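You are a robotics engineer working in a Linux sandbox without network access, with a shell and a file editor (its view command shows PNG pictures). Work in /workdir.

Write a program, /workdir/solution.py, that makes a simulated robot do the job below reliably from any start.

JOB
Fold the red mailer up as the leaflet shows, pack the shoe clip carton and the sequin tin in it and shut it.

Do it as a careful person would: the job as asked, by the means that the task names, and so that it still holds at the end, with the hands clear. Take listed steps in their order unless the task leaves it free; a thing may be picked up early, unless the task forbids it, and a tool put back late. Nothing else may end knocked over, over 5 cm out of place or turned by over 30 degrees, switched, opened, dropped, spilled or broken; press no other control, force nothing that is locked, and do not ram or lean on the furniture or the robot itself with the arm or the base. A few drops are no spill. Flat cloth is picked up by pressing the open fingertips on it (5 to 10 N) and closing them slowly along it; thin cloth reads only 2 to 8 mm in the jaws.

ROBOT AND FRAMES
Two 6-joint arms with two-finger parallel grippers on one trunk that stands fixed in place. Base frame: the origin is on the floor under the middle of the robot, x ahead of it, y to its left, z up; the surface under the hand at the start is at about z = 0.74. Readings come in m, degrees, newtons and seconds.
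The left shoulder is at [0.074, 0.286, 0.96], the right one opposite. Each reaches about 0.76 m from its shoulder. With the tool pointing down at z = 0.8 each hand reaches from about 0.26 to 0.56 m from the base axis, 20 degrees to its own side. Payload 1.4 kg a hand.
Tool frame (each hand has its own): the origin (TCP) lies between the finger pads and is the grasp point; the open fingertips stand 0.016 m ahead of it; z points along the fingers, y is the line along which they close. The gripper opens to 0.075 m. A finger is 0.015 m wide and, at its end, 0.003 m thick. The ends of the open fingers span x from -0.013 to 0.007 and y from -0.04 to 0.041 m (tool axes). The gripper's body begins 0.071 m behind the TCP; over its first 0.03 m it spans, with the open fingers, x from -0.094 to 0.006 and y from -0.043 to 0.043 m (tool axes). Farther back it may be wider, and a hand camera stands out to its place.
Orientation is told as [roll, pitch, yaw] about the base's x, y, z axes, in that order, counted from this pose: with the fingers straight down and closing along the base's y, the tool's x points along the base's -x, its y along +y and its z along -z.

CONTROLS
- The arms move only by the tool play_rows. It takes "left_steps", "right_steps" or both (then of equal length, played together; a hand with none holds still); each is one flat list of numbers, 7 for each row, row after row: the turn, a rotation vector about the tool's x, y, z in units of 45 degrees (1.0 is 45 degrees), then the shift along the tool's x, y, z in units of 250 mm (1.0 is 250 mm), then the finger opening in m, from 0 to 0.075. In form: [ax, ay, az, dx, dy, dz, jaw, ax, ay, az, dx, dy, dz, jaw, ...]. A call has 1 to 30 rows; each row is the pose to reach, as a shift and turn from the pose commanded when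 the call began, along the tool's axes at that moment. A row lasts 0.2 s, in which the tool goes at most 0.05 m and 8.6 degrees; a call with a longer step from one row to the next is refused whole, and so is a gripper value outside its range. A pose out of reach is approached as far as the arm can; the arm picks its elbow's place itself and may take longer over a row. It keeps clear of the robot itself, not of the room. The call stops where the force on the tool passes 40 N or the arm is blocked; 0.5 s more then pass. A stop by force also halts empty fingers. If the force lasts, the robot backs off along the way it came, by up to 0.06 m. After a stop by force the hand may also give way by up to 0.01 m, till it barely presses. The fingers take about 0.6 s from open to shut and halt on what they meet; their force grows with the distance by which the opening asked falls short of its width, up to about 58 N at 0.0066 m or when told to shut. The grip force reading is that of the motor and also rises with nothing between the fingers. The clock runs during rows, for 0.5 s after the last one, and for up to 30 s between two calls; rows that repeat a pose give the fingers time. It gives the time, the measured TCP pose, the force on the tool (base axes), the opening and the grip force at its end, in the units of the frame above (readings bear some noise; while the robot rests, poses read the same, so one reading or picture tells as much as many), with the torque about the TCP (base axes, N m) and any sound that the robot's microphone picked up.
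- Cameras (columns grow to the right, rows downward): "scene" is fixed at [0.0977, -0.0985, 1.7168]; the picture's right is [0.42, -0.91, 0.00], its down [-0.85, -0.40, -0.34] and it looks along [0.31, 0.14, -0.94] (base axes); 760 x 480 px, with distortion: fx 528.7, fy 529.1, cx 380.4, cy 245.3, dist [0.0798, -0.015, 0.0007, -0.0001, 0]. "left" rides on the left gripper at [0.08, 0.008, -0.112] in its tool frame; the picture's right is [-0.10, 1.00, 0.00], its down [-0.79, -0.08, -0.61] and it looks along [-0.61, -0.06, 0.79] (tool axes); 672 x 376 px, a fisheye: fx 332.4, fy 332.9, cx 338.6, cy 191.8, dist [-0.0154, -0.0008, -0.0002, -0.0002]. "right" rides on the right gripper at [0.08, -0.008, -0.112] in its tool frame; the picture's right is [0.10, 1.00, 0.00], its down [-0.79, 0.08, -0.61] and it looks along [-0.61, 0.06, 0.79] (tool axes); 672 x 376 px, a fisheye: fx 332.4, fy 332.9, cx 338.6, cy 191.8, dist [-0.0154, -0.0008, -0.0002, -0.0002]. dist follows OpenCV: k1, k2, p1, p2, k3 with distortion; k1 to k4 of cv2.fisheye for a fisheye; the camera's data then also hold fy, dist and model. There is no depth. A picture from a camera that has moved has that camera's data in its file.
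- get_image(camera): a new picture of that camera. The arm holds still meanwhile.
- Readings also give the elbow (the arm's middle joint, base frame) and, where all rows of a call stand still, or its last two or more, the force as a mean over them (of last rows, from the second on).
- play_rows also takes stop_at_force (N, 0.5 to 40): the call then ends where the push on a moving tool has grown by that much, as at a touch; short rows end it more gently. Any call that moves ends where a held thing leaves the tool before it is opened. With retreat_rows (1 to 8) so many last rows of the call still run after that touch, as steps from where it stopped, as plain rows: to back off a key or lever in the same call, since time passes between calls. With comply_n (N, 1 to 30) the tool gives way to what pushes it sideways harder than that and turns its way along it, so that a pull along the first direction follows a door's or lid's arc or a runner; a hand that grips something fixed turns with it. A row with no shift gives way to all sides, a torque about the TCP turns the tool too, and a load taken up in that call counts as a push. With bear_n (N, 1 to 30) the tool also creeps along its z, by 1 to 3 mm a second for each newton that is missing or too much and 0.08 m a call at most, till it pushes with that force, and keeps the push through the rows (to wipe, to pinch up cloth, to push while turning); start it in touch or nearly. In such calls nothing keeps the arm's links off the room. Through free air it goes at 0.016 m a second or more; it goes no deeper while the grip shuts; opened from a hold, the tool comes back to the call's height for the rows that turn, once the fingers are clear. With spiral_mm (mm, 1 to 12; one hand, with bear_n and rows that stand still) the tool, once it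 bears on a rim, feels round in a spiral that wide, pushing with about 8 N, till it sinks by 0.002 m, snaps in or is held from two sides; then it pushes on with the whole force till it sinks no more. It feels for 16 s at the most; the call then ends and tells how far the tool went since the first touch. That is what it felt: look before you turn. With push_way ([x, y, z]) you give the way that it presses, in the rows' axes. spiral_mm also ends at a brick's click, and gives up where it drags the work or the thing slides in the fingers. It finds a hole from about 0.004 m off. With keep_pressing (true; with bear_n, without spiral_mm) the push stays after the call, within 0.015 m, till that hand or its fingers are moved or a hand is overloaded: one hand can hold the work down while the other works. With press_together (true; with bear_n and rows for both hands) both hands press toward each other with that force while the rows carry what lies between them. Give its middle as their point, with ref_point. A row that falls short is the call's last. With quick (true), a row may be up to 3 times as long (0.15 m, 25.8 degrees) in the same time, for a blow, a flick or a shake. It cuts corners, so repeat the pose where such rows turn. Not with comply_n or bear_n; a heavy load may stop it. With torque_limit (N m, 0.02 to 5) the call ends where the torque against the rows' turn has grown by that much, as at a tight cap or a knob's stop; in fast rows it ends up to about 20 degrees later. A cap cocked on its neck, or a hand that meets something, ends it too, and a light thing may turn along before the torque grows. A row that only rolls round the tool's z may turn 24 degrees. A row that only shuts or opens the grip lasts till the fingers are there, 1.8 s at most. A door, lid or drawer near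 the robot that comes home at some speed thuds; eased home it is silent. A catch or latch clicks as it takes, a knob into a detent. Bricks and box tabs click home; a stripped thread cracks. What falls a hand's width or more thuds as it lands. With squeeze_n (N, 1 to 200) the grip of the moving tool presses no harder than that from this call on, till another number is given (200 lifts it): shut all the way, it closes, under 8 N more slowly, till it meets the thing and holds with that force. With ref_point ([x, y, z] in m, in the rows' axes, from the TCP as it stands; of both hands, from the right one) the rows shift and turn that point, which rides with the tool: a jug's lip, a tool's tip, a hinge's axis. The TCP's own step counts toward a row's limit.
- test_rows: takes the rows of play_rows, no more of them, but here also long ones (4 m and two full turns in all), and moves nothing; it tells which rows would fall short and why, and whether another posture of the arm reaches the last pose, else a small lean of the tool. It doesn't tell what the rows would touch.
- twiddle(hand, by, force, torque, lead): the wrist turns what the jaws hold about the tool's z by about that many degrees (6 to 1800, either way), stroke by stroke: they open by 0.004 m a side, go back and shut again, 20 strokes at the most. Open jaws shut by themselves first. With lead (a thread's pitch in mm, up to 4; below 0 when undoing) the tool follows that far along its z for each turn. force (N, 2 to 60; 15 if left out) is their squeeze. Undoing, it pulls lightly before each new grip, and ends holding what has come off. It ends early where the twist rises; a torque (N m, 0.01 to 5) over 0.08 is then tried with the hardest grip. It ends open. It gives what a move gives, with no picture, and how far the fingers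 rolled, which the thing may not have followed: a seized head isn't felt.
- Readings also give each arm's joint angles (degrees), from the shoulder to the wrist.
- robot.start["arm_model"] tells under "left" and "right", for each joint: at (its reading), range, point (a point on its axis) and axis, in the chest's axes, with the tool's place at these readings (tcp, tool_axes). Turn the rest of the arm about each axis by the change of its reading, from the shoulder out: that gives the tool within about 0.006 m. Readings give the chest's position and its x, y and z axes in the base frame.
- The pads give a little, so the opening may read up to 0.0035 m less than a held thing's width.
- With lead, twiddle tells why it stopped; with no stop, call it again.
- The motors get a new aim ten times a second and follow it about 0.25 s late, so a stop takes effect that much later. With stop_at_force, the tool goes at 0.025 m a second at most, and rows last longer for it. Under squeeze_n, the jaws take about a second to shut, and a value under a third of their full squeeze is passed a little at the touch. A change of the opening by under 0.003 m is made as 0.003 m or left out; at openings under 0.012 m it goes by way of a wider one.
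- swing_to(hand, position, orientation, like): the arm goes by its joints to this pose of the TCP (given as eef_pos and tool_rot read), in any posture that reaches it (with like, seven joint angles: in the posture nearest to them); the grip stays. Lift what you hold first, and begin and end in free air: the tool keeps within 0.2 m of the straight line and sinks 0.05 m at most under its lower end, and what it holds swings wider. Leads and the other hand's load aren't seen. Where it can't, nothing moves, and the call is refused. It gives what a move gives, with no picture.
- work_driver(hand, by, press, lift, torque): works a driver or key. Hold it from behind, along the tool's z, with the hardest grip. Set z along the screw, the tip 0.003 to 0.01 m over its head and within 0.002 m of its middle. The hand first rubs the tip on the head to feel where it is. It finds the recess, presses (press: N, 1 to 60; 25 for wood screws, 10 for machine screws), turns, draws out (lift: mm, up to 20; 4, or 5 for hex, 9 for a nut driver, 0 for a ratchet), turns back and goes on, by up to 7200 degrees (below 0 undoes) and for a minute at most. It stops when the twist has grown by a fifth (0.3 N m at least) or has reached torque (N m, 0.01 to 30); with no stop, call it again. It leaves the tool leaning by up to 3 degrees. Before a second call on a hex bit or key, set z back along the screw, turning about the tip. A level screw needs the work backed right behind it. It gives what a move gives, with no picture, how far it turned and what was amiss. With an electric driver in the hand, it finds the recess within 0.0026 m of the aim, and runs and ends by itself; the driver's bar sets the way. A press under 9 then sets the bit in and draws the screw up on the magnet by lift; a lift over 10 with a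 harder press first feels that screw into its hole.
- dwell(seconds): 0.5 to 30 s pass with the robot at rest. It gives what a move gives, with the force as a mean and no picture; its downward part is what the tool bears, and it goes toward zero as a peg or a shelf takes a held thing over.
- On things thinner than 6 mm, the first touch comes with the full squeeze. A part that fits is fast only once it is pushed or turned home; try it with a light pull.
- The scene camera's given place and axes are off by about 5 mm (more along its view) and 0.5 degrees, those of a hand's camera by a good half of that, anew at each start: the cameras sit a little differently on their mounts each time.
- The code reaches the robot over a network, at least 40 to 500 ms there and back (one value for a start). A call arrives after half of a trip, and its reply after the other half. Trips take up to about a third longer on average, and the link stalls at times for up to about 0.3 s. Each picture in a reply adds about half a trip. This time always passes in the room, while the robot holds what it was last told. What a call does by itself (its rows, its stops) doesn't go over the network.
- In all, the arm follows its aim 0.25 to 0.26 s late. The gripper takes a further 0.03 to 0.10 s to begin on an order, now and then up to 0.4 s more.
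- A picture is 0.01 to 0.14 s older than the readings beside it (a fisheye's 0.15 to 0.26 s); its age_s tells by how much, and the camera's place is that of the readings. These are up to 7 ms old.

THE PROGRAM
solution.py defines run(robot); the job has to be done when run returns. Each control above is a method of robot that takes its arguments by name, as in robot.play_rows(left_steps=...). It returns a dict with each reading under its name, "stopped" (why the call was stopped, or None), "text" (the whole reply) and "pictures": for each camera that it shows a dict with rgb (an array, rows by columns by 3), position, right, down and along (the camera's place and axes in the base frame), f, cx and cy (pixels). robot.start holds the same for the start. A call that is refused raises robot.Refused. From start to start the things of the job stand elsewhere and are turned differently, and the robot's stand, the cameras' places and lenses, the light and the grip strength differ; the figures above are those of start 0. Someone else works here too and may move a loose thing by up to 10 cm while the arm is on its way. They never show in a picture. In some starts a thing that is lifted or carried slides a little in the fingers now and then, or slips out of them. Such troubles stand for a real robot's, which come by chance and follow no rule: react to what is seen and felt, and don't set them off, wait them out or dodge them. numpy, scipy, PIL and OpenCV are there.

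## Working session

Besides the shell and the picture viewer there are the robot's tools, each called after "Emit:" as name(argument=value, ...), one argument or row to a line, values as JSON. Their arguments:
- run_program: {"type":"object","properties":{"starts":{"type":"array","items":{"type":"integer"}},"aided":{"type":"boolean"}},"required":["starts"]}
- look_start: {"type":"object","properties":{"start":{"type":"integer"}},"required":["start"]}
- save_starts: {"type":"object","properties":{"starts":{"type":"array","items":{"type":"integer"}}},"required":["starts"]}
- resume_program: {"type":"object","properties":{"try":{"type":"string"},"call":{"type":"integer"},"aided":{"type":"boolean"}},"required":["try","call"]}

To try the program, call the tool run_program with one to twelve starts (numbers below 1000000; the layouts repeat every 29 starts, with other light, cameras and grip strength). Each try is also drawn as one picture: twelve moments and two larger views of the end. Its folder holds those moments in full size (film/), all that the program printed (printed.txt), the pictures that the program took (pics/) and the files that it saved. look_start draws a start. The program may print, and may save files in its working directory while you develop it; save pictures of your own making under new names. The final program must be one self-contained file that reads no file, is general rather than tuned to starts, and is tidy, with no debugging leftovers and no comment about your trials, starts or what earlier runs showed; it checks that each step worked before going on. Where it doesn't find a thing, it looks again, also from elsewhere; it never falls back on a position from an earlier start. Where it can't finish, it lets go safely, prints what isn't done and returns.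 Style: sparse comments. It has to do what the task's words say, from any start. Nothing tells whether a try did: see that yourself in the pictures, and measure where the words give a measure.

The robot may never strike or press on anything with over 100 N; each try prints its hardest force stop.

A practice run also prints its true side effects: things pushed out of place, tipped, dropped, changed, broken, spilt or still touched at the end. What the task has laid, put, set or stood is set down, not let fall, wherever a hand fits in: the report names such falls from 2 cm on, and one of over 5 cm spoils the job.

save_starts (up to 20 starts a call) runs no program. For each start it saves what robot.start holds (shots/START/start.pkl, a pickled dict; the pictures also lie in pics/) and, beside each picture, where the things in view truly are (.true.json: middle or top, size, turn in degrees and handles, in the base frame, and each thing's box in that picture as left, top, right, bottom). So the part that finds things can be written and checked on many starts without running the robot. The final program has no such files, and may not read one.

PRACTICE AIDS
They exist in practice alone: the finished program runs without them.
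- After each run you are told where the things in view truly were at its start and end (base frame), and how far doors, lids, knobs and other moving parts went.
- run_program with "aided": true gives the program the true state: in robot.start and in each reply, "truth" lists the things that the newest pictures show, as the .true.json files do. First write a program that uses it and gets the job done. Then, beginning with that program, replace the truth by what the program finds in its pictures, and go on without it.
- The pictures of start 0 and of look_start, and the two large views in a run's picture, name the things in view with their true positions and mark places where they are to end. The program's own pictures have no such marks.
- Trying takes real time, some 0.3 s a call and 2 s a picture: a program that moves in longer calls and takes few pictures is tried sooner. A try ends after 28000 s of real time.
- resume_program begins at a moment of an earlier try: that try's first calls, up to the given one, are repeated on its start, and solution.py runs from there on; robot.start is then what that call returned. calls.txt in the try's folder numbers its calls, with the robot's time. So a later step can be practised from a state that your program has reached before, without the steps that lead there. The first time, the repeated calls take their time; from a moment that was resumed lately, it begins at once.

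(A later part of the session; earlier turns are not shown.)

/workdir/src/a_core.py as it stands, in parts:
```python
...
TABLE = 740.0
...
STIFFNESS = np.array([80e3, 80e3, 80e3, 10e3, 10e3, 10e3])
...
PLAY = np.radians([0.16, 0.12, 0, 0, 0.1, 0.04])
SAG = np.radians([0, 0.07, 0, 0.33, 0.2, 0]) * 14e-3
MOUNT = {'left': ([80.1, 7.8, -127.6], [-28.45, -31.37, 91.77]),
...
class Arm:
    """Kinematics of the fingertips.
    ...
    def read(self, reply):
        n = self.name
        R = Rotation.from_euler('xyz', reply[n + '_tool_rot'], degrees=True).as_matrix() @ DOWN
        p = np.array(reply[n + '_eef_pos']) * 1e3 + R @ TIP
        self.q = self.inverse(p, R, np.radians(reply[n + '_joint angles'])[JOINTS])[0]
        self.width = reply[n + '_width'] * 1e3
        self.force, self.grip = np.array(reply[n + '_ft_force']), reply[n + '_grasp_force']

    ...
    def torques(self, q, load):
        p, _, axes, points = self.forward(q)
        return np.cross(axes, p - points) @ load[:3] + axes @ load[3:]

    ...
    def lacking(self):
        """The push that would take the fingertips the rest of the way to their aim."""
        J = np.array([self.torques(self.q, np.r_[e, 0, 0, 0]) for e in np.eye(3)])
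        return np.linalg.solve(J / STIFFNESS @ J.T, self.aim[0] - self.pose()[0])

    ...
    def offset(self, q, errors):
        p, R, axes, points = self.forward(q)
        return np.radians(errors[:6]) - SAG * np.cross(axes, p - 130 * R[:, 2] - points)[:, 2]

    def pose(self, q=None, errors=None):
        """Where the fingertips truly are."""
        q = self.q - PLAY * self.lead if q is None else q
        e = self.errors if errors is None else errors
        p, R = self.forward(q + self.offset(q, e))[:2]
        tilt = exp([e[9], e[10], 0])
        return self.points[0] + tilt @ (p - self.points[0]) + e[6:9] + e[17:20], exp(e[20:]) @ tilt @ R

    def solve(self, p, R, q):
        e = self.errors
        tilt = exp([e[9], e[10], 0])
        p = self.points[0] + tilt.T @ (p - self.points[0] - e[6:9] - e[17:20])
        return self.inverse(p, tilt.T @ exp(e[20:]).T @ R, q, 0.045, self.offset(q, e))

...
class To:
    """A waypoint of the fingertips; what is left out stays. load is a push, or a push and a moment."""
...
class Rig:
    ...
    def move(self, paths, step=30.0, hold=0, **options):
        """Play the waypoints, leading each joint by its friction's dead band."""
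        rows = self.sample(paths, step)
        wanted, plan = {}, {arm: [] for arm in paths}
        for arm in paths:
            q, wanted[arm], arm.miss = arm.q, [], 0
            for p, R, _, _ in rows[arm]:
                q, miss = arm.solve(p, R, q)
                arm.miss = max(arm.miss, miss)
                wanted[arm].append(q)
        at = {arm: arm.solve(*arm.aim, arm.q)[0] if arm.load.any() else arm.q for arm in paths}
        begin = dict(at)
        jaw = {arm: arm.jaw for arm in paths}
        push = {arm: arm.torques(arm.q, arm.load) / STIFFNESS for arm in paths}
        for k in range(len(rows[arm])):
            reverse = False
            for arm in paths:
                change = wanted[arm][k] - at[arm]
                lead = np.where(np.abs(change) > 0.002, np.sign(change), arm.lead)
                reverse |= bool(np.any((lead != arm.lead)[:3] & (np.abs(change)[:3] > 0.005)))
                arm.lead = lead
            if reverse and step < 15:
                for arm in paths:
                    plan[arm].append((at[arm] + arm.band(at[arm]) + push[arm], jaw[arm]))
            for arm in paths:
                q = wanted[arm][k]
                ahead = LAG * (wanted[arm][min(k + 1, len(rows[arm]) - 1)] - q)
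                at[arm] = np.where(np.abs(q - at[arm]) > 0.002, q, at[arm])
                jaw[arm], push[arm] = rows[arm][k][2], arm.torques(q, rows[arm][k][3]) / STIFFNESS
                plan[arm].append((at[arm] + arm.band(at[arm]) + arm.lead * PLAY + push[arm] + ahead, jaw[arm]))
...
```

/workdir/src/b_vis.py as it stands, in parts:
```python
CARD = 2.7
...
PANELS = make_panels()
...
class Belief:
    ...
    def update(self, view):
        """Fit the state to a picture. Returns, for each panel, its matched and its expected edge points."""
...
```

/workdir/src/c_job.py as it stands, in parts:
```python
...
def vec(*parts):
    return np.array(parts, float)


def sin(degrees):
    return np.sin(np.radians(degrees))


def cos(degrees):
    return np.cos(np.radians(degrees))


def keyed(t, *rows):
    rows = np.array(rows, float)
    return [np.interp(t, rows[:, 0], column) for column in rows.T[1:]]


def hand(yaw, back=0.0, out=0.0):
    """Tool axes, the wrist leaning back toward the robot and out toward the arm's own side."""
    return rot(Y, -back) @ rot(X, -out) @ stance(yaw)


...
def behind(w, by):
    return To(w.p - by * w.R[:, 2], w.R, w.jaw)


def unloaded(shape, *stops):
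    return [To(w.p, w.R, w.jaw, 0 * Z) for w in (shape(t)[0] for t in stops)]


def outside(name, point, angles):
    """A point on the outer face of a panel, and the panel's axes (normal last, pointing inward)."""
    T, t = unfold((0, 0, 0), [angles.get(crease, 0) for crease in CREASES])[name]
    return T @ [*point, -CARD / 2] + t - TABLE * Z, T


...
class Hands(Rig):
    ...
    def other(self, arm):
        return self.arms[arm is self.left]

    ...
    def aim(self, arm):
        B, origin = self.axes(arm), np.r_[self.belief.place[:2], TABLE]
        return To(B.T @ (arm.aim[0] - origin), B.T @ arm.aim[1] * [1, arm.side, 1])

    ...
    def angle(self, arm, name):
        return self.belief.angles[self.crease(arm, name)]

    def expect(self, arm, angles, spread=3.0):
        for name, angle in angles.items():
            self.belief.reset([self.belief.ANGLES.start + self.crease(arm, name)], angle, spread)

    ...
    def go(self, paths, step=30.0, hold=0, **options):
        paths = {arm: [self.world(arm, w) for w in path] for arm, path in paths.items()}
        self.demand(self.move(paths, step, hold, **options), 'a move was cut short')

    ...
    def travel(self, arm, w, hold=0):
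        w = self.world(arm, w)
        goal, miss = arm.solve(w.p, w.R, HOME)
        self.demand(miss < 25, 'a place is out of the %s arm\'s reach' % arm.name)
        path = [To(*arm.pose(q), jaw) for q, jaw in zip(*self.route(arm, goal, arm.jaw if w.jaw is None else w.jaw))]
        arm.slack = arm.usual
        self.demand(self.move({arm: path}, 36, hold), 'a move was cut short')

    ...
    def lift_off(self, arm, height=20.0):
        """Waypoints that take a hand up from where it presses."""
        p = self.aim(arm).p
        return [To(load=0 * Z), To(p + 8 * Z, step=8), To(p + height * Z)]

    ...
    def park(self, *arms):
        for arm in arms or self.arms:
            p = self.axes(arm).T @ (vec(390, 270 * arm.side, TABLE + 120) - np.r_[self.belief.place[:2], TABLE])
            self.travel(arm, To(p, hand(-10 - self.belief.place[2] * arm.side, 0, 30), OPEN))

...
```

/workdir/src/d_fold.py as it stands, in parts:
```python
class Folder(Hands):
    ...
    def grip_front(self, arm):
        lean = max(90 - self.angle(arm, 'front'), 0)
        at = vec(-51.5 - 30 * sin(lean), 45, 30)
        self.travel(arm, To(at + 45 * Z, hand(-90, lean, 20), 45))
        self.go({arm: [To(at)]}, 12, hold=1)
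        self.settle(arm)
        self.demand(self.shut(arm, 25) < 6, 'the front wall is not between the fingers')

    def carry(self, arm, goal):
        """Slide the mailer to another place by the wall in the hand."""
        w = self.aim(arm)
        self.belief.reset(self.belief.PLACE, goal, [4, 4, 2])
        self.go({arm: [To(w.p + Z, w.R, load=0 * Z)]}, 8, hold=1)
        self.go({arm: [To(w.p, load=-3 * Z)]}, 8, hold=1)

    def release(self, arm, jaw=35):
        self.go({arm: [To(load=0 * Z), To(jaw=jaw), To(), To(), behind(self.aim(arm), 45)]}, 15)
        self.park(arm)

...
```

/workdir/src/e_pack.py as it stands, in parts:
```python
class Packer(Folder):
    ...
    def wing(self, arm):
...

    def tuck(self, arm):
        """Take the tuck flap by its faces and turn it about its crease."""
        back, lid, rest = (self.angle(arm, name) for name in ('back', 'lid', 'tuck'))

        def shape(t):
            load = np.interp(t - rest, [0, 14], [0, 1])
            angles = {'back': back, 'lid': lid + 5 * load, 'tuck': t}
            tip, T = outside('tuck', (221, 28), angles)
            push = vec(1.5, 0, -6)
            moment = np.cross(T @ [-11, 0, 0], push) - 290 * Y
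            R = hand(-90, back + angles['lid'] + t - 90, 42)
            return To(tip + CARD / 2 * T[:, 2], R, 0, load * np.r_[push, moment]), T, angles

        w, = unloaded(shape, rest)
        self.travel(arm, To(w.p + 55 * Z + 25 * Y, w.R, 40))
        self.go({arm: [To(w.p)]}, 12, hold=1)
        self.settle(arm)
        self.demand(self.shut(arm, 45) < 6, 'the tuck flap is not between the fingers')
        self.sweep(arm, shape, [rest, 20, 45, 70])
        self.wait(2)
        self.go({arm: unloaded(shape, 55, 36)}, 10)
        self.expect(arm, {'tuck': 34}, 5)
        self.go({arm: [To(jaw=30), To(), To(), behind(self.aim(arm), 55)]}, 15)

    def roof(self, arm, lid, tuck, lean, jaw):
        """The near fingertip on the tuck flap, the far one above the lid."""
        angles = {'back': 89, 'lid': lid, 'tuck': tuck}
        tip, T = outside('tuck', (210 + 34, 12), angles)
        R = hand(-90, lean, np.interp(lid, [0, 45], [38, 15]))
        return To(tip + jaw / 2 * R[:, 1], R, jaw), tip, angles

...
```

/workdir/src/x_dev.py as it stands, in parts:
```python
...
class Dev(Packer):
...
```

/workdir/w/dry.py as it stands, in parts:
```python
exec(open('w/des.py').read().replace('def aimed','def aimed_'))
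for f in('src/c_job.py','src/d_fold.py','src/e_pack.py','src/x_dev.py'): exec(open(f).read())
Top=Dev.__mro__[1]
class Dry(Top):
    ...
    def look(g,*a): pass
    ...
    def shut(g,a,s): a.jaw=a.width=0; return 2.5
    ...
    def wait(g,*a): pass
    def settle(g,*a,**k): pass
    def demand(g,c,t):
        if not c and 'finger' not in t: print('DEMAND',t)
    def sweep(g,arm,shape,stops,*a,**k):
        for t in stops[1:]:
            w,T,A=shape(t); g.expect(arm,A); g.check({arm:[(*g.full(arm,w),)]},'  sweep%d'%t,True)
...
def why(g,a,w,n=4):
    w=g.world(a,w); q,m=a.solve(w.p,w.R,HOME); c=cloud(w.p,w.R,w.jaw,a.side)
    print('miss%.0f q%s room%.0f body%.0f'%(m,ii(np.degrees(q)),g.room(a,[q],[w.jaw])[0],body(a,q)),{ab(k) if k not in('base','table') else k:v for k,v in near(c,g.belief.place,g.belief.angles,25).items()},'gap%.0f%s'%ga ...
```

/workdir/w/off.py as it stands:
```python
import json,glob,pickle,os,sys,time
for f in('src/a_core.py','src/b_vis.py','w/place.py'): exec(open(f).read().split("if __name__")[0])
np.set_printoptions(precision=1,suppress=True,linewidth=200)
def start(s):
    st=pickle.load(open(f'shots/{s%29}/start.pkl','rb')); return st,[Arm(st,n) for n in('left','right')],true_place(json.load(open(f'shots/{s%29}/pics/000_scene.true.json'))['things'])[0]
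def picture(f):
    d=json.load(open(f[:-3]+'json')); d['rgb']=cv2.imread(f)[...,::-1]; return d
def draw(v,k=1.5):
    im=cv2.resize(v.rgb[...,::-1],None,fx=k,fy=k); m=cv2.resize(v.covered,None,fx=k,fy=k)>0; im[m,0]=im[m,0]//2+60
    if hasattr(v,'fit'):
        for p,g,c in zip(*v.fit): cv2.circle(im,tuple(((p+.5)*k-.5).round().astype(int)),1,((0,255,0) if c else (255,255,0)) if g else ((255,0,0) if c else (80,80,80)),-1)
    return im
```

```bash
cd /workdir; python - <<'E'
s=open('src/e_pack.py').read()
s=s[:s.index('    def roof(')]
s+='''    def roof(self, lid, tuck, lean, jaw):
        """The near fingertip on the tuck flap, the far one toward the lid."""
        angles = {'back': 90, 'lid': lid, 'tuck': tuck}
        tip, T = outside('tuck', (210 + 34, 12), angles)
        R = hand(-90, lean, np.interp(lid + tuck, [40, 150], [38, 18]))
        return To(tip + jaw / 2 * R[:, 1], R, jaw), tip, angles

    def curl(self, arm):
        """Bend the tuck flap far enough to pass inside the front wall; the push runs along the lid."""
        rest = [self.angle(arm, name) for name in ('lid', 'tuck')]

        def shape(t):
            lid, tuck, lean, on_lid, on_tuck = keyed(
                t, (0, *rest, 10, 0, 0), (20, rest[0] + 9, rest[1] + 10, 10, 230, 130), (45, 14, 68, 8, 290, 270),
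                (70, 16, 92, 2, 300, 290), (95, 20, 114, -3, 300, 290))
            w, tip, angles = self.roof(lid, tuck, lean, 66)
            levers = [np.cross(-Y, tip - outside(name, PANELS[name].pivot[:2], angles)[0]) for name in ('lid', 'tuck')]
            push = np.linalg.pinv(levers) @ [on_lid, on_tuck]
            w.load = np.r_[push, np.cross(tip - w.p, push)]
            return w, np.eye(3), angles

        w, = unloaded(shape, 0)
        self.travel(arm, To(w.p + [5, 0, 18], w.R, w.jaw))
        self.sweep(arm, shape, [0, 20, 45, 70, 85, 95])

    def insert(self, arm):
        def shape(t, jaw=38):
            w, tip, angles = self.roof(t, 115, np.interp(t, [24, 66], [-3, 33]), jaw)
            w.load = np.r_[0, 0, -310 / (51.5 - w.p[0]), 0, 0, 0]
            return w, np.eye(3), angles

        self.go({arm: [shape(22, 56)[0], shape(23, 47)[0], shape(24)[0]]}, 6, hold=3)
        self.look(self.other(arm))
        self.sweep(arm, shape, [24, 38, 50, 58, 66])
        self.look(self.other(arm))

    def press_lid(self, arm):
        def shape(t):
            lean, jaw, push = keyed(t, (66, 33, 38, 3.5), (70, 12, 60, 5), (78, 10, 66, 9), (90, 10, 66, 12))
            angles = {'back': 90, 'lid': t}
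            tip, T = outside('lid', (210 - 31, 12), angles)
            R = hand(-90, lean, 18)
            return To(tip - jaw / 2 * R[:, 1], R, jaw, np.r_[-push * Z, np.cross(jaw / 2 * R[:, 1], -push * Z)]), T, angles

        self.go({arm: [shape(t)[0] for t in (67, 68, 69, 70)]}, 10, hold=1)
        self.sweep(arm, shape, [70, 78, 85, 90, 91], limit=4)
        self.wait(2)
        self.go({arm: self.lift_off(arm, 50)})
'''
open('src/e_pack.py','w').write(s)
E
cat > w/d21.py <<'E'
exec(open('w/dry.py').read())
A=dict(fr=89,ba=89,lfe=89,lbe=89,rfe=89,rbe=89,lo=90,lt=90,li=90,ro=90,rt=90,ri=90)
g=Dry((428,0,0),lw=93,rw=93,tu=38,lid=2,**A); g.curl(L); g.insert(L); g.press_lid(L)
E
python w/d21.py | sed 's/tip-[a-z0-9]*@\[[^]]*\]//g'
cat > w/e47.py <<'E'
def run(robot):
    g=Dev(robot); L,R=g.arms
    g.quiet=False
    g.curl(L); g.insert(L); g.press_lid(L); g.wait(5); g.park(L); g.look(R,L,None)
E
./mk w/e47.py 067 476
```

```text
insert:108 l  lid5@[7 12 125] 
press_lid:121 l 
press_lid:124 l 
```

Emit:
resume_program(
  try="runs/067_start9",
  call=476,
  aided=true,
)

```text
start 9: the program ran to its end; ended at 1135 s after 25 calls; force stops 0; side effects: none; picture: runs/068_start9/film.png
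truly, at the start (base frame, m): red mailer middle [0.381, 0.036, 0.741], turned -85.0 degrees; shoe clip carton middle [0.395, -0.337, 0.748], turned -159.0 degrees; red mailer inside top [0.385, 0.037, 0.743], turned -85.0 degrees; sequin tin middle [0.462, 0.338, 0.748], turned -87.0 degrees; red mailer right front ear middle [0.311, -0.078, 0.741], turned to -0.0 degrees (shut 90.0, open 0.0); red mailer right outer wall middle [0.391, -0.081, 0.741], turned to -0.0 degrees (shut 90.0, open 0.0); red mailer right wall top middle [0.394, -0.114, 0.741], turned to -0.0 degrees (shut 90.0, open 0.0); red mailer front wall middle [0.301, 0.029, 0.741], turned to 0.0 degrees (shut 90.0, open 0.0); red mailer right inner wall middle [0.397, -0.146, 0.741], turned to -0.0 degrees (shut 90.0, open 0.0); red mailer right back ear middle [0.47, -0.064, 0.741], turned to 0.0 degrees (shut 90.0, open 0.0); red mailer left front ear middle [0.293, 0.137, 0.741], turned to -0.0 degrees (shut 90.0, open 0.0); red mailer left outer wall middle [0.371, 0.154, 0.741], turned to -0.0 degrees (shut 90.0, open 0.0); red mailer left wall top middle [0.368, 0.187, 0.741], turned to -0.0 degrees (shut 90.0, open 0.0); red mailer left inner wall middle [0.365, 0.219, 0.741], turned to -0.0 degrees (shut 90.0, open 0.0); red mailer back wall middle [0.462, 0.043, 0.741], turned to -0.0 degrees (shut 90.0, open 0.0); red mailer left back ear middle [0.451, 0.15, 0.741], turned to 0.0 degrees (shut 90.0, open 0.0)
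truly, at the end (base frame, m): red mailer middle [0.517, 0.141, 0.741], turned -67.0 degrees; shoe clip carton middle [0.522, 0.145, 0.751], turned -75.0 degrees; sequin tin middle [0.518, 0.142, 0.768], turned -151.0 degrees; red mailer left wall top middle [0.484, 0.219, 0.801], turned to 80.4 degrees (shut 90.0, open 0.0); red mailer left lid wing middle [0.487, 0.207, 0.812], turned to 99.6 degrees (shut 90.0, open 0.0); red mailer left outer wall middle [0.483, 0.222, 0.771], turned to 89.6 degrees (shut 90.0, open 0.0); red mailer left inner wall middle [0.486, 0.216, 0.773], turned to 98.8 degrees (shut 90.0, open 0.0); red mailer tuck flap middle [0.465, 0.119, 0.86], turned to 30.9 degrees (shut 90.0, open 0.0); red mailer lid middle [0.526, 0.144, 0.83], turned to 53.5 degrees (shut 90.0, open 0.0); red mailer front wall middle [0.47, 0.121, 0.771], turned to 90.7 degrees (shut 90.0, open 0.0); red mailer back wall middle [0.564, 0.16, 0.771], turned to 91.0 degrees (shut 90.0, open 0.0); red mailer right lid wing middle [0.544, 0.069, 0.812], turned to 92.2 degrees (shut 90.0, open 0.0); red mailer right wall top middle [0.55, 0.062, 0.801], turned to 81.1 degrees (shut 90.0, open 0.0); red mailer right inner wall middle [0.549, 0.066, 0.773], turned to 98.1 degrees (shut 90.0, open 0.0); red mailer right outer wall middle [0.552, 0.059, 0.771], turned to 89.6 degrees (shut 90.0, open 0.0); napkin middle [0.64, 0.611, 0.756], its own corners [[0.776, 0.61, 0.741], [0.677, 0.57, 0.742], [0.55, 0.672, 0.741], [0.656, 0.733, 0.741]], 31% lying open
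truly, parts that move: red mailer right front ear turns from 90 (shut) to 0 (open) degrees: -0 at the start, -0 to -0 on the way, -0 at the end; red mailer right outer wall turns from 90 (shut) to 0 (open) degrees: -0 at the start, -0 to 89.6 on the way, 89.6 at the end; red mailer right wall top turns from 90 (shut) to 0 (open) degrees: -0 at the start, -0 to 81.1 on the way, 81.1 at the end; red mailer front wall turns from 90 (shut) to 0 (open) degrees: 0 at the start, 0 to 91.1 on the way, 90.7 at the end; red mailer right inner wall turns from 90 (shut) to 0 (open) degrees: -0 at the start, -0 to 98.3 on the way, 98.1 at the end; red mailer right back ear turns from 90 (shut) to 0 (open) degrees: 0 at the start, 0 to 0 on the way, 0 at the end; red mailer left front ear turns from 90 (shut) to 0 (open) degrees: -0 at the start, -0 to -0 on the way, -0 at the end; red mailer left outer wall turns from 90 (shut) to 0 (open) degrees: -0 at the start, -0 to 89.6 on the way, 89.6 at the end
#477 travel l[66 13 210]e[-6 5 -7] | fr90 ba90 lid2 tu39 lfe89 lbe89 lo90 lt80 li99 lw100 rfe89 rbe89 ro90 rt81 ri98 rw92 box[428 7 2 0] 
#478 sweep l[39 12 183]e[-2 6 -7] | lid15 tu48 
#479 sweep l[27 12 168]e[-5 7 -12] | lid24 tu68 
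#480 sweep l[24 12 148]e[-10 7 -10] | lid31 tu79 
#481 sweep l[24 12 136]e[8 3 -13] | lid45 tu66 box[465 4 1 0] 
#482 sweep l[25 12 129]e[2 5 -17] | lid52 tu60 box[468 4 -1 0] 
#483 insert l[7 12 125]e[-7 12 -19] | lid58 tu46 box[464 11 2 0] 
#484 look [117 120] off[ 2.  -7.2  0.4] |  
#485 sweep l[-8 12 112]e[-17 12 -15] | lid64 box[480 9 0 0] 
#486 sweep l[-17 12 98]e[-8 7 -6] | lid67 box[488 6 0 0] 
#487 sweep l[-22 12 88]e[-3 1 -2] | lid71 tu49 box[492 3 1 0] 
#488 sweep l[-24 12 77]e[-3 0 -1] | lid75 box[496 2 1 0] 
#489 look [99 107] off[ 0.4 -7.4  0.2] |  box[498 2 1 0] 
#490 press_lid l[-42 12 79]e[-12 8 -15] | lid85 tu41 box[505 1 0 0] 
#491 sweep l[-48 12 70]e[-12 9 -11] | lid86 tu35 
#492 sweep l[-49 12 62]e[-9 7 -5] | tu27 
#493 sweep l[-50 12 56]e[-9 7 0] | tu25 
#494 sweep l[-50 12 54]e[-8 7 1] | tu22 
#495 wait |  
#496 press_lid l[-50 12 104]e[2 -4 5] | lid55 tu32 
#497 wait |  
#498 travel l[-102 278 120]e[0 2 0] |  box[517 141 23 0] 
#501 look [112 117][66 72][100 104] off[ 1.2 -6.6 -0.1] |
```

```bash
cd /workdir; python - <<'E'
s=open('src/e_pack.py').read()
a=s.index('    def tuck('); b=s.index('    def press_lid(')
s=s[:a]+'''    def tuck(self, arm, far=130):
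        """Turn the tuck flap by its faces, then press it on with the upper finger, pushing along the lid."""
        back, lid, rest = (self.angle(arm, name) for name in ('back', 'lid', 'tuck'))

        def shape(t):
            load = np.interp(t - rest, [0, 14], [0, 1])
            angles = {'back': back, 'lid': lid + 5 * load, 'tuck': t}
            tip, T = outside('tuck', (246, 18), angles)
            R = hand(-90, min(back + angles['lid'] + t - 90, 73), 42)
            jaw = np.clip(2 * (t - 70), 0, 34)
            push = vec(1.5, 0, np.interp(t, [60, 75, 130], [-6, -8, -9]))
            moment = np.cross(T @ [-36, 0, 0], push) - 290 * Y if t < 72 else np.cross(jaw / 2 * R[:, 1], push)
            return To(tip - max(jaw, CARD) / 2 * R[:, 1], R, jaw, load * np.r_[push, moment]), T, angles

        w, = unloaded(shape, rest)
        self.travel(arm, To(w.p + 30 * Z + 15 * Y, w.R, 40))
        self.go({arm: [To(w.p)]}, 12, hold=1)
        self.settle(arm)
        self.demand(self.shut(arm, 45) < 6, 'the tuck flap is not between the fingers')
        self.sweep(arm, shape, [rest, 20, 45, 70, 85, 100, 115, far], limit=3)
        self.wait(2)
        back = [To(w.p, w.R, 34, 0 * Z) for w in unloaded(shape, 115, 100, 85, 68)]
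        self.go({arm: back + [To(jaw=44), behind(back[-1], 40)]}, 12)
        self.expect(arm, {'tuck': 72}, 5)

    def roof(self, lid, tuck, lean, jaw):
        """The near fingertip on the tuck flap, the far one toward the lid."""
        angles = {'back': 90, 'lid': lid, 'tuck': tuck}
        tip, T = outside('tuck', (210 + 36, 12), angles)
        R = hand(-90, lean, np.interp(lid, [0, 40], [30, 15]))
        return To(tip + jaw / 2 * R[:, 1], R, jaw), tip, angles

    def insert(self, arm):
        rest = [self.angle(arm, name) for name in ('lid', 'tuck')]

        def shape(t):
            lid, tuck, lean, jaw, push = keyed(
                t, (0, *rest, 0, 66, 0), (16, 14, rest[1] + 14, 0, 66, 5), (32, 32, rest[1] + 12, 0, 66, 3.5),
                (48, 48, 88, 2, 54, 3.3), (80, 50, 116, 16, 40, 3.5), (96, 66, 116, 32, 40, 3.5))
            w, tip, angles = self.roof(lid, tuck, lean, jaw)
            w.load = np.r_[-push * Z, 0, 0, 0]
            return w, np.eye(3), angles

        w, = unloaded(shape, 0)
        self.travel(arm, To(w.p + 20 * Z, w.R, w.jaw))
        self.sweep(arm, shape, [0, 16, 32, 48, 64, 80], limit=1.5)
        self.look(self.other(arm))
        self.sweep(arm, shape, [80, 88, 96], limit=1.5)
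        self.look(self.other(arm))

'''+s[b:]
s=s.replace("(66, 33, 38, 3.5)","(66, 32, 40, 3.5)").replace("(210 - 31, 12)","(210 - 34, 12)")
open('src/e_pack.py','w').write(s)
E
cat > w/d21.py <<'E'
exec(open('w/dry.py').read())
A=dict(fr=89,ba=89,lfe=89,lbe=89,rfe=89,rbe=89,lo=90,lt=90,li=90,ro=90,rt=90,ri=90)
for x in 428,445:
  print(x); g=Dry((x,0,0),lw=93,rw=93,**A); g.tuck(L); g.insert(L); g.press_lid(L)
E
python w/d21.py | sed 's/tip-[a-z0-9]*@\[[^]]*\]//g'
```

```text
428
  sweep20 l tu0
  sweep45 l tu0
  sweep70 l J13(4) body-8 tu0
  sweep85 l J6(4) body-13 tu4
  sweep100 l J3(4) body-13
  sweep115 l MISS-1 J3(4) body-10
  sweep130 l MISS-2 J3(4) body-4
tuck:75 l MISS-2@[8 18 127] J3(4)@[8 18 127] body-35@[-17 45 180]
  route insert:97 l n44 t0.5 room -27..-27..15
press_lid:111 l 
press_lid:114 l 
445
tuck:69 l ext41@[54 28 215]
  sweep20 l tu0
  sweep45 l tu0
  sweep70 l body7 tu0
  sweep85 l J7(4) body2 tu4
  sweep100 l J4(4) body2
  sweep115 l J3(4) body5
  sweep130 l J3(4) body10
tuck:75 l J3(4)@[8 18 127] body-20@[-17 45 180]
  route insert:97 l n64 t2.7 room -13..-13..15
press_lid:111 l 
press_lid:114 l 
```

```bash
cd /workdir; python - <<'E'
s=open('src/e_pack.py').read()
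s=s.replace("R = hand(-90, min(back + angles['lid'] + t - 90, 73), 42)","R = hand(-90, min(back + angles['lid'] + t - 90, 92 - t / 4), LAM)").replace("(246, 18)","(246, VV)")
s=s.replace("self.go({arm: back + [To(jaw=44), behind(back[-1], 40)]}, 12)","self.go({arm: back + [To(jaw=44), To(back[-1].p + [-6, 75, 12])]}, 12)")
open('src/e_pack.py','w').write(s)
E
cat > w/d21.py <<'E'
exec(open('w/dry.py').read())
A=dict(fr=89,ba=89,lfe=89,lbe=89,rfe=89,rbe=89,lo=90,lt=90,li=90,ro=90,rt=90,ri=90)
for x,LAM,VV in (440,50,25),(440,56,35),(432,60,35):
  print(x,LAM,VV); g=Dry((x,0,0),lw=93,rw=93,**A); g.tuck(L)
E
python w/d21.py | sed 's/tip-[a-z0-9]*@\[[^]]*\]//g' | grep -v 'l tu0$'
```

```text
440 50 25
  sweep70 l J8(4) body9 tu0
  sweep85 l J6(4) body6 tu4
  sweep100 l J10(4) body8 tu8
tuck:75 l J6(4)@[5 25 147] body-12@[5 100 183]
440 56 35
  sweep70 l J6(4) tu0
  sweep85 l J3(4) body10 tu3
  sweep100 l J6(4) tu6
  sweep115 l J10(4)
tuck:75 l J3(4)@[5 35 147] body-6@[5 110 183]
432 60 35
  sweep70 l J4(4) tu0
  sweep85 l J3(4) body9 tu3
  sweep100 l J3(4) body11 tu5
  sweep115 l J7(4) tu7
  sweep130 l J12(4) tu8 lw7
tuck:75 l J3(4)@[5 35 147] body-7@[5 110 183] MISS-1@[5 35 147]
```

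```bash
cd /workdir; python - <<'E'
s=open('src/e_pack.py').read()
s=s.replace("R = hand(-90, min(back + angles['lid'] + t - 90, 92 - t / 4), LAM)","R = hand(-90, min(back + angles['lid'] + t - 90, np.interp(t, [70, 100], [73, 58])), 50)").replace("(246, VV)","(246, 25)")
s=s.replace("""        back = [To(w.p, w.R, 34, 0 * Z) for w in unloaded(shape, 115, 100, 85, 68)]
        self.go({arm: back + [To(jaw=44), To(back[-1].p + [-6, 75, 12])]}, 12)""","""        w, = unloaded(shape, far)
        self.go({arm: [To(w.p + [-6, 0, 16], load=0 * Z), To(w.p + [0, 0, 34], hand(-90, 50, 50), 50), To(w.p + [0, 70, 45])]}, 12)""")
open('src/e_pack.py','w').write(s)
E
cat > w/d21.py <<'E'
exec(open('w/dry.py').read())
A=dict(fr=89,ba=89,lfe=89,lbe=89,rfe=89,rbe=89,lo=90,lt=90,li=90,ro=90,rt=90,ri=90)
g=Dry((440,0,0),lw=93,rw=93,**A); g.tuck(L); print(L.aim[0],g.aim(L).p, outside('tuck',(246,25),{'back':89,'lid':0,'tuck':73})[0]); g.lim=20; why(g,L,To(g.aim(L).p-[0,35,5],g.aim(L).R,50)); g.lim=8; g.insert(L)
E
python w/d21.py | sed 's/tip-[a-z0-9]*@\[[^]]*\]//g' | grep -v 'l tu0$'
cat > w/e47.py <<'E'
def run(robot):
    g=Dev(robot); L,R=g.arms
    g.grip_front(L); g.carry(L,(442,0,0)); g.release(L); g.look(L)
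    g.quiet=False
    g.tuck(L); g.look(R); g.insert(L); g.press_lid(L); g.wait(5); g.park(L); g.look(R,L,None)
E
./mk w/e47.py 067 462
```

```text
  sweep70 l J10(4) body9 tu0
  sweep85 l body9 tu5
[449.7  95.  906.1] [  9.7  95.  166.1] [ 20.4  25.  172.2]
miss0 q[27 6 146 -40 63 -71] room8 body28 {'lid': 23, 'tu': 12, 'lw': 9} gap290slope/slope
  route insert:97 l n37 t0.9 room 29..15..15
```

Emit:
resume_program(
  try="runs/067_start9",
  call=462,
  aided=true,
)

```text
start 9: the program crashed; ended at 1118 s after 28 calls; force stops 0; side effects: mailer lid is still touched; picture: runs/069_start9/film.png
truly, at the start (base frame, m): red mailer middle [0.381, 0.036, 0.741], turned -85.0 degrees; shoe clip carton middle [0.395, -0.337, 0.748], turned -159.0 degrees; red mailer inside top [0.385, 0.037, 0.743], turned -85.0 degrees; sequin tin middle [0.462, 0.338, 0.748], turned -87.0 degrees; red mailer right front ear middle [0.311, -0.078, 0.741], turned to -0.0 degrees (shut 90.0, open 0.0); red mailer right outer wall middle [0.391, -0.081, 0.741], turned to -0.0 degrees (shut 90.0, open 0.0); red mailer right wall top middle [0.394, -0.114, 0.741], turned to -0.0 degrees (shut 90.0, open 0.0); red mailer front wall middle [0.301, 0.029, 0.741], turned to 0.0 degrees (shut 90.0, open 0.0); red mailer right inner wall middle [0.397, -0.146, 0.741], turned to -0.0 degrees (shut 90.0, open 0.0); red mailer right back ear middle [0.47, -0.064, 0.741], turned to 0.0 degrees (shut 90.0, open 0.0); red mailer left front ear middle [0.293, 0.137, 0.741], turned to -0.0 degrees (shut 90.0, open 0.0); red mailer left outer wall middle [0.371, 0.154, 0.741], turned to -0.0 degrees (shut 90.0, open 0.0); red mailer left wall top middle [0.368, 0.187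, 0.741], turned to -0.0 degrees (shut 90.0, open 0.0); red mailer left inner wall middle [0.365, 0.219, 0.741], turned to -0.0 degrees (shut 90.0, open 0.0); red mailer back wall middle [0.462, 0.043, 0.741], turned to -0.0 degrees (shut 90.0, open 0.0); red mailer left back ear middle [0.451, 0.15, 0.741], turned to 0.0 degrees (shut 90.0, open 0.0)
truly, at the end (base frame, m): red mailer middle [0.425, 0.013, 0.741], turned -86.0 degrees; shoe clip carton middle [0.436, 0.017, 0.751], turned -94.0 degrees; sequin tin middle [0.431, 0.014, 0.768], turned -171.0 degrees; red mailer left lid wing middle [0.423, 0.087, 0.828], turned to 99.3 degrees (shut 90.0, open 0.0); red mailer lid middle [0.445, 0.014, 0.841], turned to 35.2 degrees (shut 90.0, open 0.0); red mailer tuck flap middle [0.393, 0.011, 0.893], turned to 25.3 degrees (shut 90.0, open 0.0); red mailer left wall top middle [0.419, 0.098, 0.801], turned to 80.3 degrees (shut 90.0, open 0.0); red mailer left inner wall middle [0.419, 0.094, 0.773], turned to 98.9 degrees (shut 90.0, open 0.0); red mailer left outer wall middle [0.419, 0.101, 0.771], turned to 89.6 degrees (shut 90.0, open 0.0); red mailer front wall middle [0.374, 0.009, 0.771], turned to 90.2 degrees (shut 90.0, open 0.0); red mailer back wall middle [0.476, 0.017, 0.771], turned to 91.3 degrees (shut 90.0, open 0.0); red mailer right lid wing middle [0.433, -0.063, 0.828], turned to 92.3 degrees (shut 90.0, open 0.0); red mailer right wall top middle [0.431, -0.072, 0.801], turned to 81.5 degrees (shut 90.0, open 0.0); red mailer right inner wall middle [0.431, -0.068, 0.773], turned to 97.7 degrees (shut 90.0, open 0.0); red mailer right outer wall middle [0.431, -0.075, 0.771], turned to 89.6 degrees (shut 90.0, open 0.0); mailer leaflet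 middle [0.805, 0.02, 0.873], turned -99.0 degrees
truly, parts that move: red mailer right front ear turns from 90 (shut) to 0 (open) degrees: -0 at the start, -0 to -0 on the way, -0 at the end; red mailer right outer wall turns from 90 (shut) to 0 (open) degrees: -0 at the start, -0 to 89.6 on the way, 89.6 at the end; red mailer right wall top turns from 90 (shut) to 0 (open) degrees: -0 at the start, -0 to 81.5 on the way, 81.5 at the end; red mailer front wall turns from 90 (shut) to 0 (open) degrees: 0 at the start, 0 to 90.7 on the way, 90.2 at the end; red mailer right inner wall turns from 90 (shut) to 0 (open) degrees: -0 at the start, -0 to 98.3 on the way, 97.7 at the end; red mailer right back ear turns from 90 (shut) to 0 (open) degrees: 0 at the start, 0 to 0 on the way, 0 at the end; red mailer left front ear turns from 90 (shut) to 0 (open) degrees: -0 at the start, -0 to -0 on the way, -0 at the end; red mailer left outer wall turns from 90 (shut) to 0 (open) degrees: -0 at the start, -0 to 89.6 on the way, 89.6 at the end
#463 travel l[-52 45 75]e[-1 2 -1] | fr90 ba89 lfe89 lbe89 lo90 lt80 li99 lw100 rfe89 rbe89 ro90 rt81 ri98 rw92 box[427 7 2 0] 
#470 carry l[-52 45 31]e[-2 -2 1] w2.8 |  box[436 8 0 0] 
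#474 look [109 122] off[ 1.8 -6.4  0.8] |  
#475 travel l[56 40 225]e[-2 0 -2] |  
#476 tuck l[57 25 196]e[-1 1 -1] |  
#477 settle l[57 25 196]e[-1 1 -3] |  
#478 settle l[57 25 196]e[1 0 1] |  
#479 settle l[57 25 196]e[0 1 -1] |  
#480 shut l[57 25 196]e[-1 1 0] w2.2 | tu-3 box[434 7 1 0] 
#481 wait |  
#482 sweep l[32 25 193]e[-5 3 -4] w2.2 | lid8 tu14 
#483 sweep l[19 25 184]e[-2 2 -4] w2.2 | lid7 tu42 
#484 sweep l[12 25 170]e[1 0 -5] w2.2 | tu69 box[435 7 1 2] 
#485 sweep l[4 25 149]e[2 1 0] | lid9 tu60 box[435 7 1 0] 
#486 sweep l[2 25 138]e[2 0 6] | lid11 tu58 
#487 sweep l[5 25 129]e[0 -3 -2] | ba91 lid24 tu36 
#488 sweep l[10 25 122]e[-24 7 -44] | lid57 tu25 box[437 7 1 0] 
#489 wait |  
#490 tuck l[-10 34 109]e[1 1 1] w34.1 | lid35 box[425 13 4 0] stopped in row 5 (left hand): the held thing left the tool; the commanded pose is now the measured one
DEMAND a move was cut short 0, 0.0, 0.0], [0.0, 1.0, 0.0], [0.0, 0.0, 1.0]]
stopped in row 5 (left hand): the held thing left the tool; the commanded pose is now the measured one
Traceback (most recent call last):
  File "solution.py", line 1313, in run
    g.tuck(L); g.look(R); g.insert(L); g.press_lid(L); g.wait(5); g.park(L); g.look(R,L,None)
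    ~~~~~~^^^
  File "solution.py", line 1190, in tuck
    self.go({arm: [To(w.p + [-6, 0, 16], load=0 * Z), To(w.p + [0, 0, 34], hand(-90, 50, 50), 50), To(w.p + [0, 70, 45])]}, 12)
    ~~~~~~~^^^^^^^^^^^^^^^^^^^^^^^^^^^^^^^^^^^^^^^^^^^^^^^^^^^^^^^^^^^^^^^^^^^^^^^^^^^^^^^^^^^^^^^^^^^^^^^^^^^^^^^^^^^^^^^^^^^^
  File "solution.py", line 755, in go
    self.demand(self.move(paths, step, hold, **options), 'a move was cut short')
    ~~~~~~~~~~~^^^^^^^^^^^^^^^^^^^^^^^^^^^^^^^^^^^^^^^^^^^^^^^^^^^^^^^^^^^^^^^^^
  File "solution.py", line 1308, in demand
    if 'short' in t or getattr(g,'strict',False): raise Failed(t)
                                                  ^^^^^^^^^^^^^^^
<run_path>.Failed: a move was cut short
```

```bash
cd /workdir; ls runs/069_start9/film runs/069_start9/pics; tail -30 runs/069_start9/calls.txt | cut -c1-150; cat w/mont.py
```

```text
runs/069_start9/film:
00_957s.png
01_957s.png
02_1007s.png
03_1007s.png
04_1007s.png
05_1007s.png
06_1063s.png
07_1063s.png
08_1063s.png
09_1063s.png
10_1118s.png
11_1118s.png

runs/069_start9/pics:
541_left.json
541_left.png
554_left.json
554_left.png
461 1055.5 s get_image
462 1056.3 s get_image
463 1063.3 s play_rows
464 1065.4 s play_rows
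465 1066.6 s play_rows
466 1067.7 s play_rows
467 1069.8 s play_rows
468 1071.2 s dwell
469 1072.5 s dwell
470 1074.2 s play_rows
471 1075.5 s play_rows
472 1077.9 s play_rows
473 1085.1 s play_rows
474 1085.4 s get_image
475 1090.1 s play_rows
476 1092.0 s play_rows
477 1093.2 s play_rows
478 1094.5 s play_rows
479 1095.8 s play_rows
480 1097.8 s play_rows
481 1099.1 s dwell
482 1101.6 s play_rows
483 1104.1 s play_rows
484 1106.8 s play_rows
485 1108.6 s play_rows
486 1110.1 s play_rows
487 1111.5 s play_rows
488 1112.8 s play_rows
489 1115.7 s dwell
490 1118.0 s play_rows
import sys,cv2,glob,numpy as np
# mont.py run idx...  : crops of film frames
run=glob.glob('runs/%s_*'%sys.argv[1])[0]; fs=sorted(glob.glob(run+'/film/*'))
ims=[cv2.imread(fs[int(i)]) for i in sys.argv[2:]]; print([f.split('/')[-1] for f in fs],ims[0].shape)
h=min(i.shape[0] for i in ims); ims=[cv2.resize(i,(i.shape[1]*h//i.shape[0],h)) for i in ims]
if len(ims)%2 and len(ims)>1: ims.append(ims[0]*0)
im=np.vstack([np.hstack(ims[i:i+2]) for i in range(0,len(ims),2)]); cv2.imwrite('w/m0.png',im)
```

View /workdir/runs/069_start9/film.png

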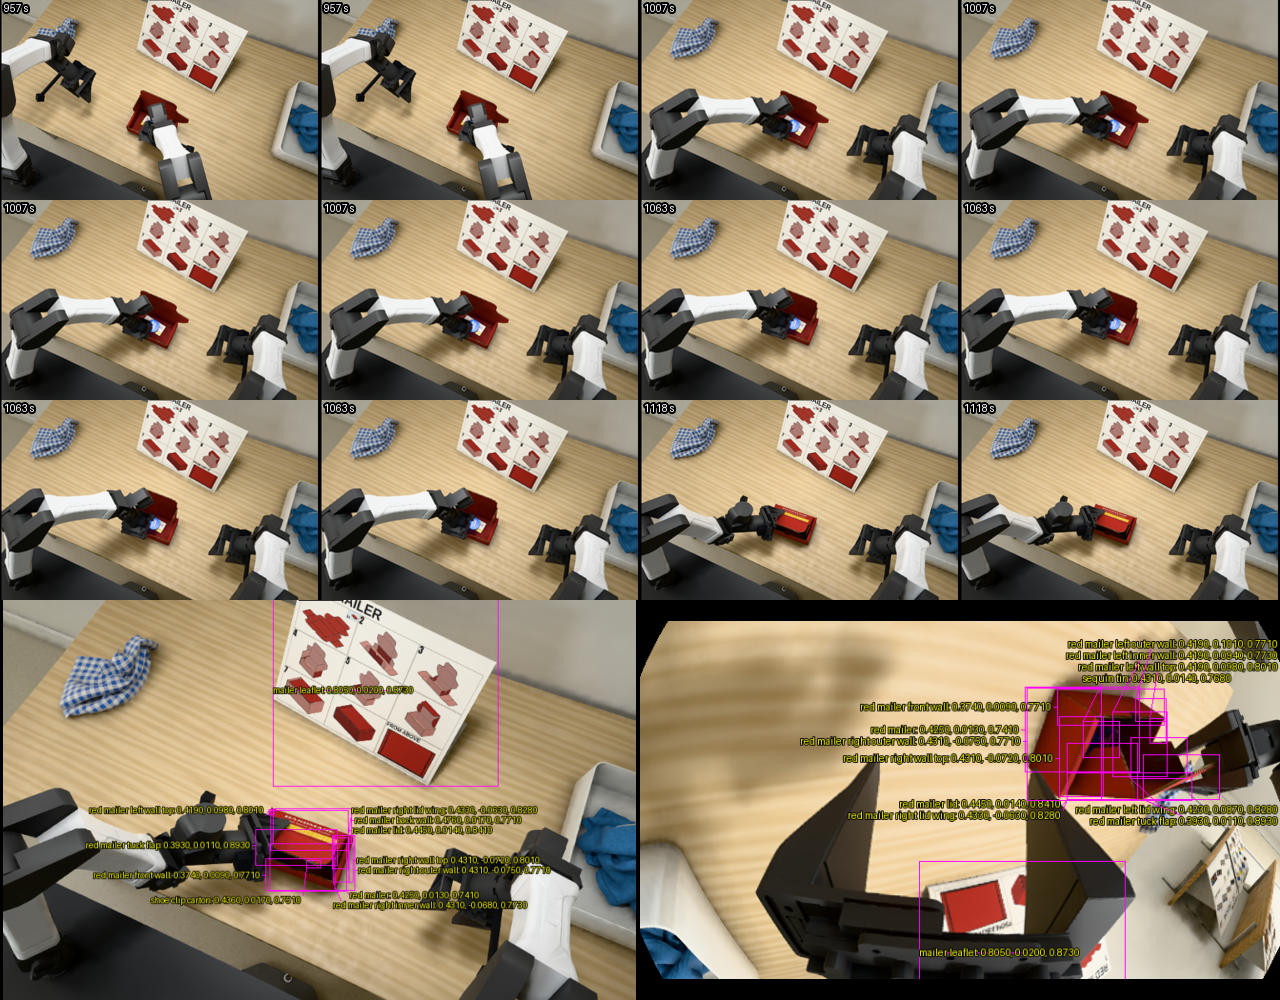

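```bash
cd /workdir; cat > w/an21.py <<'E'
exec(open('w/des.py').read())
import glob,re
out=[]
for run in '048','051','058','060','061','063','065':
    last=None
    for f in sorted(glob.glob('runs/%s_*/state_*.pkl'%run),key=lambda f:int(re.findall(r'(\d+)\.pkl',f)[0])):
        s=pickle.load(open(f,'rb'))
        for i,d in enumerate(s['arms']):
            a=Arm.__new__(Arm); a.__dict__.update(d)
            if a.load[2]<-11 and a.aim[0][2]<TABLE+8:
                key=(i,tuple(a.aim[0].round()),round(a.load[2]))
                if key==last: continue
                last=key
                J=np.array([a.torques(a.q,np.r_[e,0,0,0]) for e in np.eye(3)])
                flex=J@(SAG/14*a.torques(a.q,a.load))
                print(run,s['n'],a.name[0],'load',a.load[:3].round(),'lean',round(np.degrees(np.arccos(-a.aim[1][2,2]))),'z-aim',round(a.aim[0][2]-TABLE,1),'e',(a.pose()[0]-a.aim[0]).round(1),'flex',flex.round(1),'lack',a.lacking().round(1))
E
python w/an21.py | awk 'NR%3==1' | head -40
```

```text
048 40 l load [  0.   0. -20.] lean 41 z-aim 3.0 e [-3.4  3.4 -6. ] flex [-1.8  2.  -4.9] lack [0.2 0.1 1.5]
051 68 r load [  0.   0. -20.] lean 28 z-aim 3.0 e [-5.5 -2.7  1.5] flex [-1.6 -1.5 -4.1] lack [ 0.7  0.6 -1.3]
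058 181 r load [  0.   0. -20.] lean 18 z-aim 3.2 e [-4.9 -2.2 -2.8] flex [-2.1 -0.9 -2.9] lack [0.3 0.2 1.1]
060 214 r load [  0.   0. -14.] lean 23 z-aim 3.0 e [-1.  -2.5  1.3] flex [-1.9 -1.5 -3.3] lack [ 0.4  0.6 -1.2]
061 39 l load [  0.   0. -20.] lean 7 z-aim 6.2 e [-10.   -2.6  -0.8] flex [-0.9  0.7 -3.2] lack [1.7 0.8 0.3]
061 73 r load [  0.   0. -20.] lean 22 z-aim 3.7 e [ 6.5  0.8 -1.7] flex [-1.6 -1.1 -5.5] lack [-0.9 -0.2  0.9]
061 86 r load [  0.   0. -18.] lean 30 z-aim 3.0 e [-0.1 -0.   2.8] flex [-1.  -0.8 -3.3] lack [ 0.1  0.3 -1.3]
065 305 r load [  0.   0. -20.] lean 18 z-aim 3.3 e [-0.7 -4.4  0.2] flex [-2.1 -0.9 -2.8] lack [ 0.   0.8 -0.5]
```

```bash
cd /workdir; python - <<'E'
s=open('src/a_core.py').read()
s=s.replace("SAG = np.radians([0, 0.07, 0, 0.33, 0.2, 0]) * 14e-3","FLEX = np.radians([0, 0.07, 0, 0.33, 0.2, 0]) / 1e3")
s=s.replace("""        return np.radians(errors[:6]) - SAG * np.cross(axes, p - 130 * R[:, 2] - points)[:, 2]""",
"""        weight = 14 * np.cross(axes, p - 130 * R[:, 2] - points)[:, 2]
        return np.radians(errors[:6]) - FLEX * (weight + np.cross(axes, p - points) @ self.load[:3] + axes @ self.load[3:])""")
old=s[s.index("        wanted, plan = {}, {arm: [] for arm in paths}"):s.index("        for k in range(len(rows[arm])):")]
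new="""        at = {arm: arm.solve(*arm.aim, arm.q)[0] if arm.load.any() else arm.q for arm in paths}
        begin = dict(at)
        jaw = {arm: arm.jaw for arm in paths}
        push = {arm: arm.torques(arm.q, arm.load) / STIFFNESS for arm in paths}
        wanted, plan = {}, {arm: [] for arm in paths}
        for arm in paths:
            q, wanted[arm], arm.miss = arm.q, [], 0
            for p, R, _, arm.load in rows[arm]:
                q, miss = arm.solve(p, R, q)
                arm.miss = max(arm.miss, miss)
                wanted[arm].append(q)
"""
s=s.replace(old,new)
open('src/a_core.py','w').write(s)
s=open('src/e_pack.py').read()
a=s.index('    def tuck('); b=s.index('    def roof(')
s=s[:a]+'''    def tuck(self, arm):
        """Take the tuck flap by its faces and turn it about its crease while the lid gives way backward."""
        back, lid, rest = (self.angle(arm, name) for name in ('back', 'lid', 'tuck'))

        def shape(t):
            lean, on_tuck, on_lid = keyed(t, (rest, lid, 0, 0), (rest + 14, lid, 290, 0), (60, lid, 290, 0),
                                          (75, -10, 290, 280), (135, -57, 290, 300))
            angles = {'back': back, 'lid': lean, 'tuck': t}
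            tip, T = outside('tuck', (222, 25), angles)
            push = (on_tuck + on_lid) / 100 * vec(cos(lean), 0, sin(lean))
            R = hand(-90, back + lean + t - 90, 42)
            return To(tip + CARD / 2 * T[:, 2], R, 0, np.r_[push, np.cross(T @ [-12, 0, 0], push) - on_tuck * Y]), T, angles

        w, = unloaded(shape, rest)
        self.travel(arm, To(w.p + 55 * Z + 25 * Y, w.R, 40))
        self.go({arm: [To(w.p)]}, 12, hold=1)
        self.settle(arm)
        self.demand(self.shut(arm, 45) < 6, 'the tuck flap is not between the fingers')
        self.sweep(arm, shape, [rest, 20, 45, 70, 90, 110, 128])
        self.wait(2)
        self.go({arm: unloaded(shape, 110, 90, 70)}, 10)
        self.expect(arm, {'tuck': 72, 'lid': -8}, 5)
        self.go({arm: [To(jaw=30), To(), To(), To(self.aim(arm).p + [-10, 75, 8])]}, 15)

'''+s[b:]
open('src/e_pack.py','w').write(s)
E
sed -i 's/SAG\/14/FLEX/' w/an21.py; grep -l SAG w/*.py src/*.py
cat > w/d21.py <<'E'
exec(open('w/dry.py').read())
A=dict(fr=89,ba=89,lfe=89,lbe=89,rfe=89,rbe=89,lo=90,lt=90,li=90,ro=90,rt=90,ri=90)
for x in 415,430:
  print(x); g=Dry((x,0,0),**A); g.grip_front(R); g.tuck(L); g.wing(L)
E
python w/d21.py | sed 's/tip-[a-z0-9]*@\[[^]]*\]//g' | grep -v 'l tu0$'
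```

```text
415
tuck:68 l gap11slope/l4@[54 25 172]
  sweep20 l gap4slope/l4 tu0
  sweep45 l gap-6slope/l4 tu0
  sweep70 l gap-2slope/l4 tu0
  sweep90 l gap-1slope/l4 tu0
  sweep110 l gap-6rackA/rackC tu0
  sweep128 l J8(4) gap-7rackC/rackA tu0
tuck:73 l J12(4)@[112 25 133] gap-16rackA/rackA@[112 25 133] tu0@[112 25 133] 
tuck:75 l gap-4slope/l4@[55 25 165] body5@[45 100 173]
  route wing:45 l n50 t2.0 room 14..14..23
  sweep165 l gap11rackA/l4
  sweep180 l gap6rackA/l4
wing:51 l gap16rackA/l4@[52 43 114] lw0@[52 43 114] 
430
tuck:68 l gap11slope/l4@[54 25 172]
  sweep20 l gap5slope/l4 tu0
  sweep45 l gap-4slope/l4 tu0
  sweep70 l gap-0slope/l4 tu0
  sweep90 l gap0slope/l4 tu0
  sweep110 l gap-6rackA/rackC tu0
  sweep128 l J11(4) gap-7rackC/rackA tu0
tuck:73 l gap-15rackA/rackA@[112 25 133] tu0@[112 25 133] 
tuck:75 l gap-2slope/l4@[55 25 165]
  route wing:45 l n39 t2.7 room 29..23..23
  sweep165 l gap13rackA/l4
  sweep180 l gap8rackA/l4
wing:51 l gap18rackA/l4@[52 43 114] lw0@[52 43 114] 
```

```bash
cd /workdir; python - <<'E'
s=open('src/d_fold.py').read()
s=s.replace("""        at = vec(-51.5 - 30 * sin(lean), 45, 30)
        self.travel(arm, To(at + 45 * Z, hand(-90, lean, 20), 45))""","""        at = vec(-51.5 - 40 * sin(lean), 46, 40)
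        self.travel(arm, To(at + 38 * Z, hand(-90, lean, 40), 45))""")
open('src/d_fold.py','w').write(s)
s=open('src/e_pack.py').read()
s=s.replace("(222, 25)","(222, 32)").replace("t - 90, 42)","t - 90, 45)")
open('src/e_pack.py','w').write(s)
E
python w/d21.py | sed 's/tip-[a-z0-9]*@\[[^]]*\]//g' | grep -v 'l tu0$'
```

```text
415
grip_front:94 r rt7@[-52 46 40] ri8@[-52 46 40]
  sweep128 l J7(4) tu0
tuck:73 l J11(4)@[112 32 133] tu0@[112 32 133] 
tuck:75 l body6@[45 107 173]
wing:51 l lw0@[52 43 114] 
430
grip_front:94 r rt7@[-52 46 40] ri8@[-52 46 40]
  sweep128 l J9(4) tu0
tuck:73 l J13(4)@[112 32 133] tu0@[112 32 133] 
wing:51 l lw0@[52 43 114] 
```

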